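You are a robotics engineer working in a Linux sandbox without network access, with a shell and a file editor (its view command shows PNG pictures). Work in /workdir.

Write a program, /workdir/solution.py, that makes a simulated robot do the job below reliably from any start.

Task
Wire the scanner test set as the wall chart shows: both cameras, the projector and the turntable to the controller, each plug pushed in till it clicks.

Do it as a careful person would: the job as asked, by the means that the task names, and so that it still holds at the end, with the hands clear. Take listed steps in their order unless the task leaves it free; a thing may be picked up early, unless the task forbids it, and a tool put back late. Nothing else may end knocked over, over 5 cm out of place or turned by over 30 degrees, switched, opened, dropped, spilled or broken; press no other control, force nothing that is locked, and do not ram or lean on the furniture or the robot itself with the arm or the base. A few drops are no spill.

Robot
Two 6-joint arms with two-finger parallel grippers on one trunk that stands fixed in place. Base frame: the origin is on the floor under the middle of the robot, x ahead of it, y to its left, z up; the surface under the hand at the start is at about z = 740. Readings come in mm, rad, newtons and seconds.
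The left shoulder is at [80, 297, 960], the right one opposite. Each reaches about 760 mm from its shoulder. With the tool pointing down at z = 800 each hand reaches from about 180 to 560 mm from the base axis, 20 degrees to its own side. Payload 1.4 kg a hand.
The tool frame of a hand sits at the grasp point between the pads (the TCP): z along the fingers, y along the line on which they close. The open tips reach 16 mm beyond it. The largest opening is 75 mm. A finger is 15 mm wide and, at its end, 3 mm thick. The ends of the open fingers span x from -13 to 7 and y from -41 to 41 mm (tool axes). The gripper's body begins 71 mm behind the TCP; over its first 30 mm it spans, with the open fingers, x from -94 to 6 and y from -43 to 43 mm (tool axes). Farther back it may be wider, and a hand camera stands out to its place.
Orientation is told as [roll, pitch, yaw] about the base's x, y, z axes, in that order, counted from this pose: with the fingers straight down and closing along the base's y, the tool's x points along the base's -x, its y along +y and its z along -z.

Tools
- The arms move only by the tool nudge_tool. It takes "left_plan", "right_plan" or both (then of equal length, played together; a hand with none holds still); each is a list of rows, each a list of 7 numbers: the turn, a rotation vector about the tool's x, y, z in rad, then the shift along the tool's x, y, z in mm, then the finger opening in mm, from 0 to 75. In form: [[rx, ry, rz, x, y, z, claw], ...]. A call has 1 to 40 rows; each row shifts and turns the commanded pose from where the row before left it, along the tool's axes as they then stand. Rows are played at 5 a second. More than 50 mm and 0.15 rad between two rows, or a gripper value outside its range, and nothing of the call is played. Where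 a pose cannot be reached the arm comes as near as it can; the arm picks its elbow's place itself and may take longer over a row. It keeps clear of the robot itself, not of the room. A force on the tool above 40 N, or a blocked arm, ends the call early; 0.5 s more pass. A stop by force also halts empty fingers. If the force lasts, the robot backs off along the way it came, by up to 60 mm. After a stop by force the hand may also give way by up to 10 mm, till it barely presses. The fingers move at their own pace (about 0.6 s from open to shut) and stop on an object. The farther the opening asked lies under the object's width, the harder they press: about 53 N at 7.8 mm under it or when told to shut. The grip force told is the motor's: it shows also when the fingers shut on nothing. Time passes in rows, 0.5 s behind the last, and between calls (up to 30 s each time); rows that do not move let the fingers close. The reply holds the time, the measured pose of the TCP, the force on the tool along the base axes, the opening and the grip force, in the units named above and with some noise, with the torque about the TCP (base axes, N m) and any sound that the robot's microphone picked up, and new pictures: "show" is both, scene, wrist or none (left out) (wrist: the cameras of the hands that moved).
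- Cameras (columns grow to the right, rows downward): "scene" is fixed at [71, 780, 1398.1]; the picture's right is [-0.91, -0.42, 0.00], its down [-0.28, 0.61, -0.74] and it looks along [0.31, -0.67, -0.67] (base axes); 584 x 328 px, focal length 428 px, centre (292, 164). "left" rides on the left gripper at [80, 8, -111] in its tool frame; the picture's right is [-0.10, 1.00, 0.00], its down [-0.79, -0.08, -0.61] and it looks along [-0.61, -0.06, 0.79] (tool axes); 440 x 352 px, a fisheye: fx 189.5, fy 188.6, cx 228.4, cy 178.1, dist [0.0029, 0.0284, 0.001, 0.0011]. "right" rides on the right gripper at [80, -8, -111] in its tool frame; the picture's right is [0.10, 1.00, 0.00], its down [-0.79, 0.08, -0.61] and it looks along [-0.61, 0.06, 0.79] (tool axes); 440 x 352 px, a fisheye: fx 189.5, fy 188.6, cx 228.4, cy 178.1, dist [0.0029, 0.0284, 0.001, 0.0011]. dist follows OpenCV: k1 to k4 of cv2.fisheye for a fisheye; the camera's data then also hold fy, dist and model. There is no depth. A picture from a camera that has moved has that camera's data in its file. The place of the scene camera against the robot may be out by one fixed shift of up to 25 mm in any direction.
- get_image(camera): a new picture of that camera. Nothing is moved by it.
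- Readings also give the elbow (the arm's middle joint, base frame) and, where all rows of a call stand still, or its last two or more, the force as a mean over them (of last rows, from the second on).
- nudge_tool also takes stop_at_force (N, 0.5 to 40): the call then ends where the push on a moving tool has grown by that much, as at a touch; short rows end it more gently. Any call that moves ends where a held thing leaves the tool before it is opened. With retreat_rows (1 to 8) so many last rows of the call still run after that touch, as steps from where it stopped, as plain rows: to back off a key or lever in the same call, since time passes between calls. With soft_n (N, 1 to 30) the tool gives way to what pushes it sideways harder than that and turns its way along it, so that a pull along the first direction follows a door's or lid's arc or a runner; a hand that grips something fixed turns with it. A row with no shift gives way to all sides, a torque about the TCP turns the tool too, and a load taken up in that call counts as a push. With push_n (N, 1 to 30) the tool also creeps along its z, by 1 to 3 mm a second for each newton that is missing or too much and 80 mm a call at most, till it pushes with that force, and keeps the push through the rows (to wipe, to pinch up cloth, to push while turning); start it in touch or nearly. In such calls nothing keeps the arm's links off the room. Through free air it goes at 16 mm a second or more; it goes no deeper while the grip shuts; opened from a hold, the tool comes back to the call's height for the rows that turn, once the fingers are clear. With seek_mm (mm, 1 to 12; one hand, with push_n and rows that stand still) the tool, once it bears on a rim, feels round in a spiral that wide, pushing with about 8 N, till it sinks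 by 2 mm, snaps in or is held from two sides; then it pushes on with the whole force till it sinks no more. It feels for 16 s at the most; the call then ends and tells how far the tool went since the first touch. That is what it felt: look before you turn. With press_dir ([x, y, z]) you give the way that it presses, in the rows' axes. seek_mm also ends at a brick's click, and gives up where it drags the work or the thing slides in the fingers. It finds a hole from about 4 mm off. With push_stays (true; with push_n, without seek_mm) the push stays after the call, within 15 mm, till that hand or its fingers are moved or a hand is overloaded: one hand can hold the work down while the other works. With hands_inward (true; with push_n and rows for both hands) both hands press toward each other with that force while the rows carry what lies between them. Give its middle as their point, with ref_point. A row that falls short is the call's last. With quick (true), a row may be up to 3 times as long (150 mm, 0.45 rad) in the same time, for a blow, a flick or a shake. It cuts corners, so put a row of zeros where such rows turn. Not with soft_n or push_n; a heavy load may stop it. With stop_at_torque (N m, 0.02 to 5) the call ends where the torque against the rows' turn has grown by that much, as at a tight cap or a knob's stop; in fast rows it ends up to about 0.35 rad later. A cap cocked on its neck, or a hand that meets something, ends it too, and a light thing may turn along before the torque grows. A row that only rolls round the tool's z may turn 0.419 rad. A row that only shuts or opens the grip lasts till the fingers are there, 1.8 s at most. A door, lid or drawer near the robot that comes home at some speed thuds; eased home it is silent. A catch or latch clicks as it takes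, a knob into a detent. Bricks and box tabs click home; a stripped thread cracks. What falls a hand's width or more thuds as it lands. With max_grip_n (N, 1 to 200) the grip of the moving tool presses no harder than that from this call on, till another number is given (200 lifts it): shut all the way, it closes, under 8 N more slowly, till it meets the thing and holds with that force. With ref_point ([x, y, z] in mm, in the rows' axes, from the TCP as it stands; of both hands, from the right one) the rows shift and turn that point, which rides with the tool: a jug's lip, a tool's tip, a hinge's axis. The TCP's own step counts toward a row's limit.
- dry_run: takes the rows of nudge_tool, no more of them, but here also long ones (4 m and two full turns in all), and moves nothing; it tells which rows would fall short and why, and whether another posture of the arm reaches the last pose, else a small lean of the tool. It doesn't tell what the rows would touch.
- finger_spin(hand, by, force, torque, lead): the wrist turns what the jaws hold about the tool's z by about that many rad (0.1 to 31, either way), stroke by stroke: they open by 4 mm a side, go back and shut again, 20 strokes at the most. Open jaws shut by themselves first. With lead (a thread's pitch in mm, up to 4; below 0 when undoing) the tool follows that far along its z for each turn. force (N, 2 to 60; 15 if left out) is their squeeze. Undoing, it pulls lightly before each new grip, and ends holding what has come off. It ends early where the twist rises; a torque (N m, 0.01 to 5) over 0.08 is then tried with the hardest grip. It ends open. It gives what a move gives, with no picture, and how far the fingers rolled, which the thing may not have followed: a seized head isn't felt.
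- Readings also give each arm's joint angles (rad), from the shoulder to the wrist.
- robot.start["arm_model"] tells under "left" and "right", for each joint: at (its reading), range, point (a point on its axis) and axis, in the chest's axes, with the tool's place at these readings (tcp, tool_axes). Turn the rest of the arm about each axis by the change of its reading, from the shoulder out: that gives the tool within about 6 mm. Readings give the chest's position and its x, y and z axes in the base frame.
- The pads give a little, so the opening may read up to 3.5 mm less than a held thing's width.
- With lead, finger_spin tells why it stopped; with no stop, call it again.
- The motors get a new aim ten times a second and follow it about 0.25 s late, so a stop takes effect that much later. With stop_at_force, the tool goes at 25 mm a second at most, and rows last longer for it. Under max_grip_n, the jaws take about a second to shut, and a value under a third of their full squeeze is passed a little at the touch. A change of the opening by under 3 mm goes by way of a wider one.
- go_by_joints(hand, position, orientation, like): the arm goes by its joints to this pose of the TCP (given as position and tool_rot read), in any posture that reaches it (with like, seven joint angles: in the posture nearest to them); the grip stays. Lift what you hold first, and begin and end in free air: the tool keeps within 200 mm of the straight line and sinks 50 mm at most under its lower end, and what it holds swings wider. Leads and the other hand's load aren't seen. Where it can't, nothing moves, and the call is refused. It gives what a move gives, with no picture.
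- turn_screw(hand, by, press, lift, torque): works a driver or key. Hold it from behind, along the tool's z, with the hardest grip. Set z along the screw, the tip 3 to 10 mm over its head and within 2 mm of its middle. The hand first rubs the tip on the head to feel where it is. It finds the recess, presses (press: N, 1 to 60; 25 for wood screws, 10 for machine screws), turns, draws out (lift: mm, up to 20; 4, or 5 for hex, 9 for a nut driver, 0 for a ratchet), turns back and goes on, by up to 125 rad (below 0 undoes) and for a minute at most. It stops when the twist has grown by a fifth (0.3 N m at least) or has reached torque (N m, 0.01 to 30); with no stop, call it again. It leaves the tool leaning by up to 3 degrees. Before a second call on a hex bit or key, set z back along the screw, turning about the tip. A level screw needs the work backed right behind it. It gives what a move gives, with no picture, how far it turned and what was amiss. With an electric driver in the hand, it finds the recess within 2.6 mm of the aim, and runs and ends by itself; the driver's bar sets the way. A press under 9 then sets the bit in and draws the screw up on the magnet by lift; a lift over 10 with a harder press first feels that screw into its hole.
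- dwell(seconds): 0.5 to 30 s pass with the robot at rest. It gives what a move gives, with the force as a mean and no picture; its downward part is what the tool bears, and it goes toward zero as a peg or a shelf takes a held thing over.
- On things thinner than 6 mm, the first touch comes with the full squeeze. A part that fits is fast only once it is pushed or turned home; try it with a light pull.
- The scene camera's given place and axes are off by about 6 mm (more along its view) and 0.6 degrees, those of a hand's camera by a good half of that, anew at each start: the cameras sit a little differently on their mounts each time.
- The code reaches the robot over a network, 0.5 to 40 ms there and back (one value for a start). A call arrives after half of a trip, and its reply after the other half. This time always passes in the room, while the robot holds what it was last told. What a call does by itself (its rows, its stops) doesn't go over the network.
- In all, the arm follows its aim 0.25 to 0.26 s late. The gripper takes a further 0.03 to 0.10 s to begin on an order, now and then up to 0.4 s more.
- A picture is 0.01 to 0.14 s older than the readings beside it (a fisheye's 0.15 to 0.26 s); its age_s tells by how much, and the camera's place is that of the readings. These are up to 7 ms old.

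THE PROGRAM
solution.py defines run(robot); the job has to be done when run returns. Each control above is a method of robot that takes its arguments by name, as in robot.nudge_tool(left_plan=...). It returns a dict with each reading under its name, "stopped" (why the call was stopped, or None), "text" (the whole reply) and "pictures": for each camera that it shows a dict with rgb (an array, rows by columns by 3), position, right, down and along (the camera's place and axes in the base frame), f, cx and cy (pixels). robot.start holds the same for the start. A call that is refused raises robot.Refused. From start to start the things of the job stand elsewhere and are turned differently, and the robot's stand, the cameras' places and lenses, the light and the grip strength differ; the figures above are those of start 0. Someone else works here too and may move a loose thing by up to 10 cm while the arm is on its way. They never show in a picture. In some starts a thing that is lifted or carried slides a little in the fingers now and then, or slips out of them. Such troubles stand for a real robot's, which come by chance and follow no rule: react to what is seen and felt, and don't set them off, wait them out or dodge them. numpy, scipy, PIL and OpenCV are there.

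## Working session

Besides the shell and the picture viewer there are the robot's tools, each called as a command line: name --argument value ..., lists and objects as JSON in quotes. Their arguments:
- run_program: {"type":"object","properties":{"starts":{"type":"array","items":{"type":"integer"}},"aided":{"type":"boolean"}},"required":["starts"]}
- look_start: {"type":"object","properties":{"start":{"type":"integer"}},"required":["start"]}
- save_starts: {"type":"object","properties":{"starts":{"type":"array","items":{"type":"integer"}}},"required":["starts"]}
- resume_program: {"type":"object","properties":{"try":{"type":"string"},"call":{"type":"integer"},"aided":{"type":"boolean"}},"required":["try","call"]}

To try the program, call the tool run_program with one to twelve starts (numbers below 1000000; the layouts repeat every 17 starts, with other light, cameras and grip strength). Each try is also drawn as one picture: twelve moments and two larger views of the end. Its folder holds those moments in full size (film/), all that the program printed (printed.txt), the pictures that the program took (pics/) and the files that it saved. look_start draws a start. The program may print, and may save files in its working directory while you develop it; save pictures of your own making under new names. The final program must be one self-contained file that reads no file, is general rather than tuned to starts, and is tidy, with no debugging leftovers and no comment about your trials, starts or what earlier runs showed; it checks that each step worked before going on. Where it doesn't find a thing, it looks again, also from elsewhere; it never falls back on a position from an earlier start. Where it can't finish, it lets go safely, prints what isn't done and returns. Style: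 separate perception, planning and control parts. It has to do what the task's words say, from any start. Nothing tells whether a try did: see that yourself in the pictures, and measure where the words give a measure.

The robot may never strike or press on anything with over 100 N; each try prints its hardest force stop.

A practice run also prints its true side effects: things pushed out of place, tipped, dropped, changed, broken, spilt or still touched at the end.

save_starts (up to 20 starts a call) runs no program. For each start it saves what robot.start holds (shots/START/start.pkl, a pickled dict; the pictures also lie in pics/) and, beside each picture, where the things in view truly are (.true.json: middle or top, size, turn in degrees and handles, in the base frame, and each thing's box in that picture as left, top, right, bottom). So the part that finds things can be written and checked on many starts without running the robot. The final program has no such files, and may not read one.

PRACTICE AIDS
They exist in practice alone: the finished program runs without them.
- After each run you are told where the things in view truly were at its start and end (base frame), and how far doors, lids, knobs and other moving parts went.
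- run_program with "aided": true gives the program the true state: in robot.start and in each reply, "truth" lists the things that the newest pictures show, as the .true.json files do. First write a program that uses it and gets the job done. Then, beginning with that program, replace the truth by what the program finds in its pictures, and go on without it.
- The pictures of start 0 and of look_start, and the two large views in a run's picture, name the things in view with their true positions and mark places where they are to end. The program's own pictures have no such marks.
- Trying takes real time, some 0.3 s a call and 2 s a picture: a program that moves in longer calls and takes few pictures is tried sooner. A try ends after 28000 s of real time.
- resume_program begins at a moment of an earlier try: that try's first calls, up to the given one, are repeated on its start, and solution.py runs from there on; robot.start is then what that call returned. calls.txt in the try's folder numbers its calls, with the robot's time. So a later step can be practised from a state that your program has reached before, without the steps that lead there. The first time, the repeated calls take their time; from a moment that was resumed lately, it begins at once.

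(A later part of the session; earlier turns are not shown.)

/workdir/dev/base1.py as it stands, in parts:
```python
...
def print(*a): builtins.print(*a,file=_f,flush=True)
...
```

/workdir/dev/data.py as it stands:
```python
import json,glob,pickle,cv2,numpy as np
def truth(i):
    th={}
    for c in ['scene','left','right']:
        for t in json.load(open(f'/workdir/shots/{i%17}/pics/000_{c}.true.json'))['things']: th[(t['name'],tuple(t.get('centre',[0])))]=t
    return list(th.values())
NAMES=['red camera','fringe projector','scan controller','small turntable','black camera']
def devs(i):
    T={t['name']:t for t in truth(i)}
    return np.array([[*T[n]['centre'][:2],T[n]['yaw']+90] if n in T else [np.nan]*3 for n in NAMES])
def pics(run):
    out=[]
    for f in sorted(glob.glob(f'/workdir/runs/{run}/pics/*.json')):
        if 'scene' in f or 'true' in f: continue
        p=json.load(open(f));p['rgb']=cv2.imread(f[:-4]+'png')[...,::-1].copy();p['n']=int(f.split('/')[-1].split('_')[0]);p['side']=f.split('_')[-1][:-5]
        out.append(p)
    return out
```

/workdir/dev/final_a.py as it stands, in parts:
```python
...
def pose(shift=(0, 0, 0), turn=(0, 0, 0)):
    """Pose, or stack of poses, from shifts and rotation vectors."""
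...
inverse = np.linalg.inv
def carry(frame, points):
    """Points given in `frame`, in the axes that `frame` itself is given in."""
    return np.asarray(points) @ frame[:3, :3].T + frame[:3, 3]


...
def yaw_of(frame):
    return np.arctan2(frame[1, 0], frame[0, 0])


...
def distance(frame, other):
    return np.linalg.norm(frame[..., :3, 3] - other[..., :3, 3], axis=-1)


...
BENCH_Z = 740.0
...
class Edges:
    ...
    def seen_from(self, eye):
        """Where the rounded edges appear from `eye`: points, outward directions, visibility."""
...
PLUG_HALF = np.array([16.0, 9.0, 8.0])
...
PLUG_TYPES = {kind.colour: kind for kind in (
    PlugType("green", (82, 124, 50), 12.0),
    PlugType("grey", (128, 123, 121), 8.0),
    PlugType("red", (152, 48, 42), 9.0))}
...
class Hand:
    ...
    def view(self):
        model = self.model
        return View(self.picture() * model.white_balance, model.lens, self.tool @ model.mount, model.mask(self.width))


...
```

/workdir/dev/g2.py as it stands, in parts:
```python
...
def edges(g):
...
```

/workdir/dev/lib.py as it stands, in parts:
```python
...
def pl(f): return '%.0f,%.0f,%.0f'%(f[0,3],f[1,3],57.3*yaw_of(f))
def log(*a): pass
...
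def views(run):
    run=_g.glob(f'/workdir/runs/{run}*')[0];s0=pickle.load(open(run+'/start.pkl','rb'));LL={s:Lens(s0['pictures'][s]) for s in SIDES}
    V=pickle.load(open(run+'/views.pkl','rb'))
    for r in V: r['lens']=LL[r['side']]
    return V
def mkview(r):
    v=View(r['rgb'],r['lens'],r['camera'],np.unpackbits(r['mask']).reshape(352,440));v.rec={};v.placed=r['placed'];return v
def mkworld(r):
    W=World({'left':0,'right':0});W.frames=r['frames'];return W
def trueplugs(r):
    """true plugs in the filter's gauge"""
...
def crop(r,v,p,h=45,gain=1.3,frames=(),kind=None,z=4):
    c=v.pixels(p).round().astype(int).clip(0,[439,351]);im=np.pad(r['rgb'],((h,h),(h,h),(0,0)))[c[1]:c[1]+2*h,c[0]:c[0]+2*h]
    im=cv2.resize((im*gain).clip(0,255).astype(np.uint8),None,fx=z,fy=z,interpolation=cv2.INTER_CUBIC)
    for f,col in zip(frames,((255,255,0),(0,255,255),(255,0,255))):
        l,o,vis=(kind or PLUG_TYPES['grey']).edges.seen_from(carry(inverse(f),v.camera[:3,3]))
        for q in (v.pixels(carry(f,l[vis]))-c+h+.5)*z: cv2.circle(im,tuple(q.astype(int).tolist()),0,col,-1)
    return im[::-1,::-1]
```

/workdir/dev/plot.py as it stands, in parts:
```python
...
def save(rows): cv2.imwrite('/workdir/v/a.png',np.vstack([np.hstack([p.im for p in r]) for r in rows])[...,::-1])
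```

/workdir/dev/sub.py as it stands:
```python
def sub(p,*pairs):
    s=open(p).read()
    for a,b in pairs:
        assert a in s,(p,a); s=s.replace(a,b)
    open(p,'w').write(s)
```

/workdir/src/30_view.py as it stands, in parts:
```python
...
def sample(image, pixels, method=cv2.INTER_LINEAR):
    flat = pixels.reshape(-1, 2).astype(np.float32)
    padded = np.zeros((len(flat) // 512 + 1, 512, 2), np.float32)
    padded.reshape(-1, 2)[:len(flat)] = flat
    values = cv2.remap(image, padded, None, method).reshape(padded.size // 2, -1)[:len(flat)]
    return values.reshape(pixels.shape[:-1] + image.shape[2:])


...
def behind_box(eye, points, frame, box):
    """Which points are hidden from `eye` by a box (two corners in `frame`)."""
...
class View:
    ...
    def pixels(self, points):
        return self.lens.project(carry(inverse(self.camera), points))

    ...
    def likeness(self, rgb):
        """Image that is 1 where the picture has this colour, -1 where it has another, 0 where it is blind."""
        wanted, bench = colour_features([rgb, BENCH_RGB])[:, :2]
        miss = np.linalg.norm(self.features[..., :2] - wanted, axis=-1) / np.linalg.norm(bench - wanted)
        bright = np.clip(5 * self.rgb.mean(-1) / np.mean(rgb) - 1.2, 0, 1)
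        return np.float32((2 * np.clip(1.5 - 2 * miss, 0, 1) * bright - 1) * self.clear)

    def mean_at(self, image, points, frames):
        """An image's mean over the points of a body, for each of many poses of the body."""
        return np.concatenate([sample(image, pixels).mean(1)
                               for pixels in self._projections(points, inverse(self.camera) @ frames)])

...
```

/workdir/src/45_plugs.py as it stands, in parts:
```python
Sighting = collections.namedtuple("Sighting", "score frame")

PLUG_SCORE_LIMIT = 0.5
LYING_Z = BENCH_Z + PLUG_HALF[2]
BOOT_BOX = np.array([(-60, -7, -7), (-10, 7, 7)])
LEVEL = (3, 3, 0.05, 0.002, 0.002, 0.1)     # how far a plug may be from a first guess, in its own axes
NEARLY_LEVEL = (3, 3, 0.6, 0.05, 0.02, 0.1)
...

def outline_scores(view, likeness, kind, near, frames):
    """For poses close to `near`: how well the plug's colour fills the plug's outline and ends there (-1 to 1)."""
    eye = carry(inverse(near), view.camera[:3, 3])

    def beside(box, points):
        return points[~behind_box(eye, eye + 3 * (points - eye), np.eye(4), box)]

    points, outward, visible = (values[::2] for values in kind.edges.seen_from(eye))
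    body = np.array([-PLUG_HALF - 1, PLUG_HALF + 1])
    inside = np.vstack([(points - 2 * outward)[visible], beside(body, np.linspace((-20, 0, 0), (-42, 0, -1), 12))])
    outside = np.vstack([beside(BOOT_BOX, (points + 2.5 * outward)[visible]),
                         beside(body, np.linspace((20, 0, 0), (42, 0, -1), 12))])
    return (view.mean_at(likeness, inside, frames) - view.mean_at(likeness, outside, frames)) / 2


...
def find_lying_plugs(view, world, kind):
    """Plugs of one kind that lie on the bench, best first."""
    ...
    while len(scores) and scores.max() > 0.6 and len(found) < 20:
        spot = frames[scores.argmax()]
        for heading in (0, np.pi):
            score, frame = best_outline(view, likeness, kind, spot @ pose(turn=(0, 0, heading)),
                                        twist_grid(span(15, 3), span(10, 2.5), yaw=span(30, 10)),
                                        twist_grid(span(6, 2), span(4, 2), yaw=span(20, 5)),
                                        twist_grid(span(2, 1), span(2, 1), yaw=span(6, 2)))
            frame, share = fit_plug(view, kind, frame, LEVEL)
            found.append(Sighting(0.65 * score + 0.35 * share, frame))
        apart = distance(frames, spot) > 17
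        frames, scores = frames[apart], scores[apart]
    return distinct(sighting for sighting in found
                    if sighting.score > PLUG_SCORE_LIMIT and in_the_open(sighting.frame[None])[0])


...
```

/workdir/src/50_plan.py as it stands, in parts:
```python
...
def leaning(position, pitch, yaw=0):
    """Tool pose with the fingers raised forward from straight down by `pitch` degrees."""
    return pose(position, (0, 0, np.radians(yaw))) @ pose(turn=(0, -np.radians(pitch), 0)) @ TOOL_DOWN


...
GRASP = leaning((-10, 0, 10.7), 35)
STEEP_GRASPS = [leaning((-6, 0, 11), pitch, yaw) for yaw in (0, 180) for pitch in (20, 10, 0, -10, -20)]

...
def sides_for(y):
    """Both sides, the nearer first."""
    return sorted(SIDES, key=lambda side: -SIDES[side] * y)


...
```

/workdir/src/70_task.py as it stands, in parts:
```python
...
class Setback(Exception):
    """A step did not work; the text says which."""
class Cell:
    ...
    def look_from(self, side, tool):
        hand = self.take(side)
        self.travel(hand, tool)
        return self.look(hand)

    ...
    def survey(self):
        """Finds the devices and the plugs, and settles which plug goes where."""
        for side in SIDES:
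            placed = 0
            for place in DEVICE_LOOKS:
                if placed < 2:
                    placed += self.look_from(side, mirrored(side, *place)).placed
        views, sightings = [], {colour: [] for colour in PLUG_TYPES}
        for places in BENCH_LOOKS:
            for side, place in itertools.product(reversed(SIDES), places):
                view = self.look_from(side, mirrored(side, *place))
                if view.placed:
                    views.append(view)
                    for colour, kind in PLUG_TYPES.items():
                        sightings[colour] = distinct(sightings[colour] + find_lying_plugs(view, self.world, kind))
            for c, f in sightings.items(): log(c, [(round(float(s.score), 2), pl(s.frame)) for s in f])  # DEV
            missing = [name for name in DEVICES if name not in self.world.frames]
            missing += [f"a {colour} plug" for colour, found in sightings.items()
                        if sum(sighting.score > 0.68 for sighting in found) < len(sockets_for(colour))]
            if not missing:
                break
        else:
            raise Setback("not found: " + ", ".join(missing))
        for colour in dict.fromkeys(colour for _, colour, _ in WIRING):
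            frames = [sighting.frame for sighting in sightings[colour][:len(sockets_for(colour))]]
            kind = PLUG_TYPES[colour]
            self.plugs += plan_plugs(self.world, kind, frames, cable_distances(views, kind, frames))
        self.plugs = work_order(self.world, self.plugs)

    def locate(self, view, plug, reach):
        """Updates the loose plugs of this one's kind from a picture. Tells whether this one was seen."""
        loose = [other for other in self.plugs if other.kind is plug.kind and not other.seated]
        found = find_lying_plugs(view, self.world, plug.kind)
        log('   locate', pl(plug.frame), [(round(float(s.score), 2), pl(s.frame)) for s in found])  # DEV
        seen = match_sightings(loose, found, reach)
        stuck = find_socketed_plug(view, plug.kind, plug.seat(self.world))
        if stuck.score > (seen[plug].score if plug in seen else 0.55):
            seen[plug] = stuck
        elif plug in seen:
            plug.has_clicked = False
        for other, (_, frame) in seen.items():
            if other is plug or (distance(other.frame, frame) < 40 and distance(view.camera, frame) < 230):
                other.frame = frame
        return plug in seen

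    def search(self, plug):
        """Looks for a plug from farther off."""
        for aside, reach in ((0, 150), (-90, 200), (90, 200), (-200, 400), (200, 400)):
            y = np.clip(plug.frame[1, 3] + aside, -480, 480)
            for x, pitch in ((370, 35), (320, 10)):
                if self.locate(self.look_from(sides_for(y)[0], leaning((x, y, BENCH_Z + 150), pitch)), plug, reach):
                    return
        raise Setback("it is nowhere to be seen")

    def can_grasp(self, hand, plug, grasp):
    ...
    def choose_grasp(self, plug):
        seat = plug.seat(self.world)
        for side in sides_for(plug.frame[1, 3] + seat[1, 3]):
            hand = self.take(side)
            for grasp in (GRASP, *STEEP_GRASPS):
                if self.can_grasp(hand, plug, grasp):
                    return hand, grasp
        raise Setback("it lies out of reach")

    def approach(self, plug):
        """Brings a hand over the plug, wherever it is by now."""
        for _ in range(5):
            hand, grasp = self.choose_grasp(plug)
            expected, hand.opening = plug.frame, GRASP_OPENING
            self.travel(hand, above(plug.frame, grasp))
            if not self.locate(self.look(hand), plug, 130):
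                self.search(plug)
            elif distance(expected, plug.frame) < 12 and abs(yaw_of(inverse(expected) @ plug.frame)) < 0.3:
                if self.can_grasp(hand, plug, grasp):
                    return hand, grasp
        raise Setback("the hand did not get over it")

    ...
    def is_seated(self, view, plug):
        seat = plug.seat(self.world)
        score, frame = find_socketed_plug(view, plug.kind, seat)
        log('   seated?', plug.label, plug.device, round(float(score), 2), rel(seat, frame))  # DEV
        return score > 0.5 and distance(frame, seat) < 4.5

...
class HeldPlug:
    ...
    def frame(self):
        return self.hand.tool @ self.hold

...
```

```bash
cd /workdir && cat > dev/f1.py <<'E'
exec(open('/workdir/dev/lib.py').read())
V=views('025_start78');r=V[14];v=mkview(r);W=mkworld(r);kind=PLUG_TYPES['grey']
T=[f for k,f in trueplugs(r) if k is kind];print([(pl(f),f[2,3].round(1)) for f in T])
_d=distinct
distinct=lambda s:sorted(s,key=lambda s:-s.score)
F=find_lying_plugs(v,W,kind);print([(round(float(s.score),2),pl(s.frame)) for s in F])
L=((v.likeness(kind.rgb)+1)*127).astype(np.uint8);L=np.dstack([L]*3)
t=T[np.argmin([f[2,3] for f in T])]
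a=crop(r,v,t[:3,3],frames=[F[0].frame,t],kind=kind,h=44)
b=crop({'rgb':L},v,t[:3,3],gain=1,h=44)
from PIL import Image
Image.fromarray(np.hstack([r['rgb'][::-1,::-1],a,b])).save('v/a.png')
E
python dev/f1.py
```

```text
[('442,169,1', np.float64(780.9)), ('392,320,21', np.float64(748.0))]
[(0.81, '391,320,-160'), (0.8, '391,320,-160'), (0.8, '392,321,20'), (0.78, '393,321,20'), (0.77, '394,321,19'), (0.61, '393,321,-159'), (0.61, '386,319,-162'), (0.51, '386,319,20')]
```

View /workdir/v/a.png

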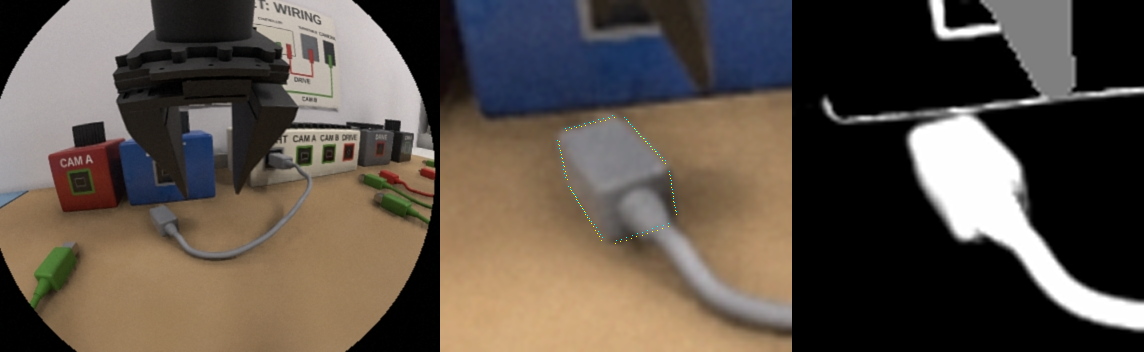

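```bash
cd /workdir && ls runs | wc -l; ls -d runs/*/ | xargs -I{} sh -c 'test -f {}views.pkl && echo {}' | sed 's/runs\///;s/\///' | tr '\n' ' '; nproc
cat > dev/f2.py <<'E'
exec(open('/workdir/dev/lib.py').read())
import multiprocessing as mp, os
cv2.setNumThreads(1)
def ends(view,likeness,frame):
    eye=view.camera[:3,3];body=np.array([-PLUG_HALF-1,PLUG_HALF+1]);out=[]
    for s in(-1,1):
        p=carry(frame,np.linspace((20*s,0,0),(44*s,0,-1),13))
        vis=~behind_box(eye,eye+3*(p-eye),frame,body)
        out.append(sample(likeness,view.pixels(p))*vis)
    return np.array(out)
def job(run):
    out=[]
    try: V=views(run)
    except Exception as e: return out
    lg=open(_g.glob(f'/workdir/runs/{run}*')[0]+'/log.txt').read().split('\n')
    use=set(range(4,8));last=None
    for l in lg:
        if l.startswith('  look'): last=int(l.split()[1])
        if l.startswith('   locate'): use.add(last)
    for i in sorted(use):
        if i>=len(V): continue
        r=V[i]
        if not r['truth'] or not r['placed']: continue
        v=mkview(r);W=mkworld(r);T=trueplugs(r)
        for kind in PLUG_TYPES.values():
            if not any(k is kind and f[2,3]<752 for k,f in T): continue
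            L=v.likeness(kind.rgb)
            for s in find_lying_plugs(v,W,kind):
                c=[f for k,f in T if k is kind and distance(f,s.frame)<14]
                if c: out.append((run,i,kind.colour,s.score,s.frame,c[0],distance(v.camera,s.frame),ends(v,L,s.frame)))
    return out
if __name__=='__main__':
    runs=[os.path.basename(d) for d in sorted(_g.glob('/workdir/runs/*')) if os.path.exists(d+'/views.pkl') and os.path.basename(d)[:3]>='015']
    with mp.Pool(os.cpu_count()) as p: R=sum(p.map(job,runs,1),[])
    pickle.dump(R,open('/workdir/dev/f2.pkl','wb'));print(len(R))
E
time OMP_NUM_THREADS=1 OPENBLAS_NUM_THREADS=1 python dev/f2.py
```

```text
82
005_start0 006_start0 007_start0 008_start0 009_start0 010_start0 011_start0 012_start0 013_start0 013_start13 014_start18 014_start19 014_start22 014_start25 014_start29 014_start31 016_start20 016_start21 016_start25 016_start31 017_start23 017_start24 017_start26 017_start27 017_start28 017_start32 017_start33 017_start34 017_start47 018_start27 018_start28 018_start38 018_start39 018_start41 018_start42 019_start39 019_start48 019_start49 019_start50 019_start52 019_start54 019_start57 019_start60 022_start102 022_start111 022_start112 022_start113 022_start115 022_start116 022_start117 022_start118 024_start61 024_start63 024_start65 024_start69 024_start73 024_start75 025_start116 025_start65 025_start76 025_start77 025_start78 025_start79 025_start80 025_start81 2
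2285
real	1m51.114s
user	3m36.935s
sys	0m0.953s
```

```bash
cd /workdir && cat > dev/f3.py <<'E'
exec(open('/workdir/dev/lib.py').read())
R=pickle.load(open('/workdir/dev/f2.pkl','rb'))
E=[]
for run,i,c,s,f,t,d,e in R:
    dy=57.3*yaw_of(inverse(t)@f);ev=e[0].mean()-e[1].mean()
    E.append(ev)
    if abs(dy)>25 or ev<0.4: print(run,i,c,round(float(s),2),pl(f),'true',pl(t),round(t[2,3]),'d',round(d),'dy',round(dy),'ev',e.mean(1).round(2))
print(np.percentile(E,[1,5,25,50,75]))
E
python dev/f3.py
```

```text
016_start20 8 green 0.5 328,-136,100 true 322,-129,12 748 d 162 dy 88 ev [ 0.   -0.77]
016_start21 6 grey 0.76 389,214,10 true 389,212,3 748 d 301 dy 7 ev [-0.38 -0.64]
016_start21 14 green 0.55 396,66,-44 true 392,66,-10 748 d 339 dy -34 ev [-0.06  0.  ]
016_start25 5 green 0.55 453,-313,-6 true 455,-312,1 748 d 321 dy -8 ev [0.18 0.  ]
016_start25 8 red 0.6 479,-188,87 true 473,-179,13 748 d 320 dy 74 ev [ 0.   -0.54]
016_start25 14 red 0.57 450,-53,103 true 443,-45,14 748 d 318 dy 89 ev [ 0.   -0.23]
016_start25 15 green 0.54 364,90,79 true 360,101,-11 748 d 252 dy 89 ev [ 0.   -0.38]
016_start31 20 green 0.56 450,12,169 true 450,9,-13 748 d 260 dy -178 ev [0.   0.57]
017_start23 8 red 0.5 414,-222,77 true 413,-219,2 748 d 363 dy 75 ev [-0.11 -0.54]
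017_start23 14 red 0.55 413,-86,-46 true 409,-82,1 748 d 364 dy -47 ev [ 0.   -0.23]
017_start23 15 green 0.63 435,16,101 true 428,23,10 748 d 234 dy 91 ev [ 0.   -0.54]
017_start23 21 green 0.56 442,-369,95 true 436,-363,-1 748 d 342 dy 95 ev [ 0.   -0.38]
017_start24 15 green 0.63 374,-21,-38 true 375,-25,5 748 d 296 dy -43 ev [ 0.15 -0.46]
017_start24 15 green 0.63 356,16,105 true 348,24,1 748 d 258 dy 104 ev [ 0.   -0.38]
017_start27 34 green 0.51 400,-321,120 true 391,-314,0 748 d 391 dy 119 ev [0. 0.]
017_start32 14 green 0.51 399,51,131 true 403,57,-0 748 d 317 dy 131 ev [ 0.   -0.23]
017_start33 6 grey 0.81 451,202,12 true 453,202,6 748 d 336 dy 6 ev [-0.34 -0.63]
017_start34 14 green 0.52 375,95,91 true 372,99,-15 748 d 295 dy 106 ev [0.   0.23]
017_start34 14 green 0.51 358,482,-87 true 353,474,0 748 d 174 dy -87 ev [ 0.   -0.77]
017_start34 26 green 0.57 292,-234,80 true 287,-223,-15 748 d 151 dy 94 ev [ 0.   -0.85]
017_start47 7 grey 0.82 354,157,-38 true 356,156,-31 748 d 330 dy -7 ev [-0.34 -0.65]
017_start47 34 green 0.77 298,23,165 true 299,22,-15 748 d 105 dy -180 ev [-0.16  0.  ]
018_start27 14 green 0.58 324,62,66 true 322,71,-2 748 d 273 dy 68 ev [ 0.   -0.77]
018_start27 40 red 0.76 362,-161,-43 true 363,-163,-43 748 d 169 dy 0 ev [-0.12 -0.46]
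018_start27 41 red 0.9 362,-162,-43 true 363,-163,-43 748 d 168 dy 0 ev [ 0.   -0.38]
018_start28 6 green 0.69 426,60,9 true 428,61,6 748 d 319 dy 3 ev [0.34 0.  ]
018_start38 57 red 0.9 394,-121,-30 true 395,-123,-30 748 d 171 dy 0 ev [-0.07 -0.38]
018_start39 8 green 0.5 449,305,-81 true 449,311,5 748 d 360 dy -87 ev [ 0.19 -0.38]
018_start41 14 green 0.68 372,-28,-29 true 375,-26,5 748 d 331 dy -34 ev [ 0.56 -0.69]
018_start41 15 green 0.63 373,-24,-40 true 375,-26,5 748 d 297 dy -45 ev [ 0.33 -0.46]
018_start41 15 green 0.58 354,15,117 true 348,22,1 748 d 257 dy 116 ev [ 0.   -0.38]
018_start42 8 red 0.66 476,-182,-21 true 473,-179,13 748 d 317 dy -35 ev [ 0.   -0.54]
018_start42 14 red 0.53 441,-45,-21 true 442,-46,13 748 d 309 dy -35 ev [ 0.   -0.62]
019_start39 6 grey 0.69 464,36,-153 true 466,38,27 748 d 340 dy -180 ev [0.   0.79]
019_start39 14 grey 0.7 432,216,-143 true 433,217,37 748 d 211 dy 180 ev [-0.08  0.54]
019_start48 14 green 0.81 451,9,-14 true 452,9,-13 748 d 278 dy -2 ev [ 0.   -0.38]
019_start48 20 green 0.63 452,11,168 true 451,9,-13 748 d 249 dy -180 ev [0.   0.76]
019_start48 50 green 0.57 379,358,-100 true 371,348,-5 748 d 390 dy -94 ev [0. 0.]
019_start50 8 green 0.6 429,-135,85 true 424,-125,-1 748 d 232 dy 86 ev [ 0.   -0.62]
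019_start50 27 green 0.51 384,-62,-95 true 377,-72,4 748 d 298 dy -99 ev [ 0.   -0.31]
019_start52 48 green 0.58 412,-261,-28 true 408,-258,15 748 d 380 dy -43 ev [ 0.   -0.31]
019_start57 8 red 0.57 415,-222,-33 true 413,-220,2 748 d 368 dy -35 ev [-0.49 -0.54]
019_start57 14 green 0.5 429,13,105 true 429,22,10 748 d 282 dy 95 ev [ 0.   -0.31]
019_start57 14 red 0.58 411,-82,-42 true 410,-82,1 748 d 360 dy -43 ev [ 0.   -0.38]
019_start57 21 green 0.56 442,-372,88 true 436,-363,-1 748 d 339 dy 89 ev [ 0.   -0.62]
019_start60 8 green 0.58 411,389,-90 true 405,379,-8 748 d 326 dy -82 ev [ 0.   -0.61]
019_start60 27 green 0.61 365,19,-92 true 358,10,-6 748 d 263 dy -86 ev [ 0.   -0.46]
022_start102 14 green 0.6 368,133,104 true 360,141,0 748 d 253 dy 104 ev [ 0.   -0.38]
022_start102 14 green 0.5 361,481,-86 true 356,474,0 748 d 172 dy -86 ev [ 0.   -0.69]
022_start102 26 green 0.58 357,136,31 true 360,140,0 748 d 306 dy 31 ev [ 0.22 -0.38]
022_start111 8 green 0.55 410,390,-85 true 404,381,-8 748 d 319 dy -77 ev [ 0.   -0.62]
022_start112 8 red 0.51 364,-170,132 true 358,-169,-14 748 d 363 dy 146 ev [0. 0.]
022_start112 21 green 0.51 386,14,169 true 388,16,0 748 d 222 dy 169 ev [ 0.   -0.59]
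022_start112 49 red 0.54 391,-34,31 true 389,-36,-14 748 d 338 dy 45 ev [ 0.   -0.38]
022_start112 62 red 0.95 363,-161,-42 true 365,-162,-42 748 d 170 dy 0 ev [ 0.01 -0.38]
022_start113 7 grey 0.67 411,299,13 true 413,300,19 748 d 300 dy -6 ev [-0.09  0.01]
022_start113 8 red 0.63 434,-3,99 true 427,4,9 748 d 195 dy 91 ev [ 0.   -0.62]
022_start115 15 green 0.55 400,5,89 true 395,13,-10 748 d 285 dy 98 ev [ 0.   -0.54]
022_start115 34 green 0.71 297,23,165 true 299,23,-15 748 d 107 dy -180 ev [-0.24  0.01]
022_start116 6 green 0.74 449,8,-19 true 451,9,-13 748 d 350 dy -7 ev [-0.34 -0.67]
022_start116 20 green 0.51 463,17,-114 true 451,10,-13 748 d 388 dy -102 ev [0. 0.]
022_start118 8 green 0.62 430,-133,87 true 425,-125,-1 748 d 227 dy 88 ev [ 0.   -0.54]
024_start61 25 green 0.54 395,-311,-69 true 391,-316,0 748 d 373 dy -69 ev [-0.08  0.  ]
024_start61 48 red 0.76 358,-167,-22 true 359,-166,-22 748 d 211 dy 0 ev [-0.14 -0.46]
024_start61 49 red 0.74 358,-167,-20 true 359,-166,-22 748 d 212 dy 2 ev [-0.22 -0.62]
024_start61 55 red 0.77 362,-163,-41 true 364,-164,-42 748 d 167 dy 1 ev [-0.19 -0.46]
024_start61 56 red 0.85 362,-163,-41 true 364,-164,-42 748 d 166 dy 1 ev [-0.09 -0.38]
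024_start63 8 red 0.81 415,-76,-30 true 415,-74,-30 748 d 330 dy 0 ev [ 0.23 -0.08]
024_start63 14 green 0.66 345,47,45 true 345,52,3 748 d 286 dy 42 ev [ 0.57 -0.92]
024_start65 25 green 0.69 450,13,143 true 449,9,-13 748 d 280 dy 155 ev [ 0.   -0.31]
024_start65 31 green 0.62 379,-316,-15 true 379,-316,-12 748 d 197 dy -3 ev [ 0.   -0.31]
024_start65 35 green 0.84 316,29,-6 true 316,23,-9 749 d 162 dy 2 ev [ 0.31 -0.01]
024_start65 45 green 0.54 457,17,-105 true 449,9,-12 748 d 252 dy -93 ev [ 0.   -0.38]
024_start65 46 green 0.56 385,-323,79 true 382,-316,-11 748 d 169 dy 91 ev [ 0.   -0.69]
024_start69 8 red 0.68 434,-18,-13 true 436,-17,-16 748 d 231 dy 2 ev [ 0.   -0.38]
024_start69 11 red 0.55 434,-14,-23 true 436,-16,-16 748 d 227 dy -8 ev [ 0.   -0.23]
024_start73 9 green 0.51 398,-20,9 true 394,-22,-1 748 d 109 dy 10 ev [ 0.   -0.36]
024_start73 9 red 0.63 453,-121,100 true 446,-114,7 748 d 181 dy 93 ev [ 0.   -0.69]
024_start73 15 grey 0.88 432,215,36 true 433,216,35 748 d 262 dy 0 ev [0.38 0.  ]
024_start73 32 green 0.56 392,-362,89 true 385,-351,-2 748 d 159 dy 91 ev [ 0.   -0.77]
024_start75 14 green 0.68 373,-30,-31 true 374,-27,5 748 d 333 dy -36 ev [ 0.65 -0.69]
025_start116 26 green 0.56 324,32,-92 true 317,22,-9 749 d 296 dy -84 ev [ 0.   -0.23]
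025_start116 50 green 0.52 372,351,25 true 372,349,-5 748 d 381 dy 30 ev [ 0.   -0.54]
025_start65 26 green 0.55 322,34,-88 true 316,22,-9 749 d 297 dy -79 ev [ 0.   -0.19]
025_start65 50 green 0.52 372,351,29 true 371,349,-4 748 d 380 dy 34 ev [ 0.   -0.46]
025_start76 14 red 0.51 449,-50,-40 true 440,-44,14 748 d 329 dy -54 ev [ 0.01 -0.15]
025_start76 15 green 0.58 361,90,76 true 358,103,-9 748 d 256 dy 85 ev [ 0.   -0.38]
025_start76 27 red 0.65 442,-46,38 true 441,-45,13 748 d 311 dy 25 ev [ 0.   -0.15]
025_start77 27 green 0.52 364,18,-100 true 357,9,-6 748 d 270 dy -94 ev [ 0.   -0.38]
025_start78 14 grey 0.81 391,320,-160 true 392,320,21 748 d 185 dy 179 ev [-0.12  0.6 ]
025_start78 15 green 0.53 396,-325,87 true 391,-315,0 748 d 385 dy 87 ev [ 0.   -0.38]
025_start78 35 red 0.9 363,-161,-42 true 364,-162,-42 748 d 165 dy 0 ev [-0.08 -0.38]
025_start80 8 red 0.76 415,-77,-31 true 416,-75,-30 748 d 322 dy -1 ev [0.21 0.  ]
025_start81 34 green 0.78 299,23,-15 true 300,24,-15 748 d 107 dy 0 ev [ 0.   -0.21]
[0.23076923 0.61157005 1.01364803 1.21116209 1.48568249]
```

```bash
cd /workdir && cat > /tmp/e.py <<'E'
exec(open('/workdir/dev/sub.py').read())
sub('src/45_plugs.py',
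('''BOOT_BOX = np.array([(-60, -7, -7), (-10, 7, 7)])
''','''BODY_BOX = np.array([-PLUG_HALF - 1, PLUG_HALF + 1])
BOOT_BOX = np.array([(-60, -7, -7), (-10, 7, 7)])
CABLE_SIDE = np.linspace((-20, 0, 0), (-42, 0, -1), 12)
NOSE_SIDE = CABLE_SIDE * (-1, 1, 1)
'''),
('''def outline_scores(view, likeness, kind, near, frames):
    """For poses close to `near`: how well the plug's colour fills the plug's outline and ends there (-1 to 1)."""
    eye = carry(inverse(near), view.camera[:3, 3])

    def beside(box, points):
        return points[~behind_box(eye, eye + 3 * (points - eye), np.eye(4), box)]

    points, outward, visible = (values[::2] for values in kind.edges.seen_from(eye))
    body = np.array([-PLUG_HALF - 1, PLUG_HALF + 1])
    inside = np.vstack([(points - 2 * outward)[visible], beside(body, np.linspace((-20, 0, 0), (-42, 0, -1), 12))])
    outside = np.vstack([beside(BOOT_BOX, (points + 2.5 * outward)[visible]),
                         beside(body, np.linspace((20, 0, 0), (42, 0, -1), 12))])
    return (view.mean_at(likeness, inside, frames) - view.mean_at(likeness, outside, frames)) / 2
''','''def beside(eye, box, points):
    """Those of the points that appear outside a box's outline."""
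    return points[~behind_box(eye, eye + 3 * (points - eye), np.eye(4), box)]


def outline_scores(view, likeness, kind, near, frames):
    """For poses close to `near`: how well the plug's colour fills the plug's outline and ends there (-1 to 1)."""
    eye = carry(inverse(near), view.camera[:3, 3])
    points, outward, visible = (values[::2] for values in kind.edges.seen_from(eye))
    inside = np.vstack([(points - 2 * outward)[visible], beside(eye, BODY_BOX, CABLE_SIDE)])
    outside = np.vstack([beside(eye, BOOT_BOX, (points + 2.5 * outward)[visible]), beside(eye, BODY_BOX, NOSE_SIDE)])
    return (view.mean_at(likeness, inside, frames) - view.mean_at(likeness, outside, frames)) / 2


def nose_first(view, likeness, frame):
    """A plug's frame, turned end for end if the cable leaves it at the other end."""
    eye = carry(inverse(frame), view.camera[:3, 3])
    behind, ahead = (sample(likeness, view.pixels(carry(frame, beside(eye, BODY_BOX, side)))).sum()
                     for side in (CABLE_SIDE, NOSE_SIDE))
    return frame if behind >= ahead else frame @ pose(turn=(0, 0, np.pi))
'''),
('''            found.append(Sighting(0.65 * score + 0.35 * share, frame))
''','''            found.append(Sighting(0.65 * score + 0.35 * share, nose_first(view, likeness, frame)))
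'''),
('''PLUG_SCORE_LIMIT = 0.5
''','''PLUG_SCORE_LIMIT = 0.5
CLEAR_SCORE = 0.68      # a plug seen less clearly is far off or half hidden, and its heading is unsure
'''))
sub('src/50_plan.py',('for pitch in (20, 10, 0, -10, -20)]','for pitch in (20, 10, 0, -10, -20, 30)]'))
sub('src/70_task.py',
('sighting.score > 0.68 for','sighting.score > CLEAR_SCORE for'),
('''        for other, (_, frame) in seen.items():
            if other is plug or (distance(other.frame, frame) < 40 and distance(view.camera, frame) < 230):
                other.frame = frame
''','''        for other, (score, frame) in seen.items():
            clear = score > CLEAR_SCORE and distance(view.camera, frame) < 230
            if other is plug or (clear and distance(other.frame, frame) < 40):
                other.frame = frame
'''),
('''        """Looks for a plug from farther off."""
        for aside, reach in ((0, 150), (-90, 200), (90, 200), (-200, 400), (200, 400)):
            y = np.clip(plug.frame[1, 3] + aside, -480, 480)
            for x, pitch in ((370, 35), (320, 10)):
                if self.locate(self.look_from(sides_for(y)[0], leaning((x, y, BENCH_Z + 150), pitch)), plug, reach):
                    return
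        raise Setback("it is nowhere to be seen")
''','''        """Looks for a plug from farther off, till it is seen within reach. Gives a hand and a grasp for it."""
        for aside, reach in ((0, 150), (-90, 200), (90, 200), (-200, 400), (200, 400)):
            y = np.clip(plug.frame[1, 3] + aside, -480, 480)
            for x, pitch in ((370, 35), (320, 10)):
                view = self.look_from(sides_for(y)[0], leaning((x, y, BENCH_Z + 150), pitch))
                choice = self.locate(view, plug, reach) and self.choose_grasp(plug)
                if choice:
                    return choice
        raise Setback("it is not to be seen within reach")
'''),
('''                    return hand, grasp
        raise Setback("it lies out of reach")
''','''                    return hand, grasp
        return None
'''),
('''            hand, grasp = self.choose_grasp(plug)
''','''            hand, grasp = self.choose_grasp(plug) or self.search(plug)
'''),
('return score > 0.5 and distance(frame, seat)','return score > PLUG_SCORE_LIMIT and distance(frame, seat)'))
E
python /tmp/e.py && ./mk.sh && OMP_NUM_THREADS=1 OPENBLAS_NUM_THREADS=1 python dev/f2.py && python - <<'E'
exec(open('/workdir/dev/lib.py').read())
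R=pickle.load(open('/workdir/dev/f2.pkl','rb'))
for run,i,c,s,f,t,d,e in R:
    dy=57.3*yaw_of(inverse(t)@f)
    if abs(dy)>150 or (abs(dy)>15 and s>0.68): print(run,i,c,round(float(s),2),pl(f),'true',pl(t),'d',round(d))
E
```

```text
2285
022_start112 21 green 0.51 386,14,169 true 388,16,0 d 222
022_start113 7 grey 0.67 411,299,-167 true 413,300,19 d 300
024_start65 25 green 0.69 450,13,143 true 449,9,-13 d 280
```

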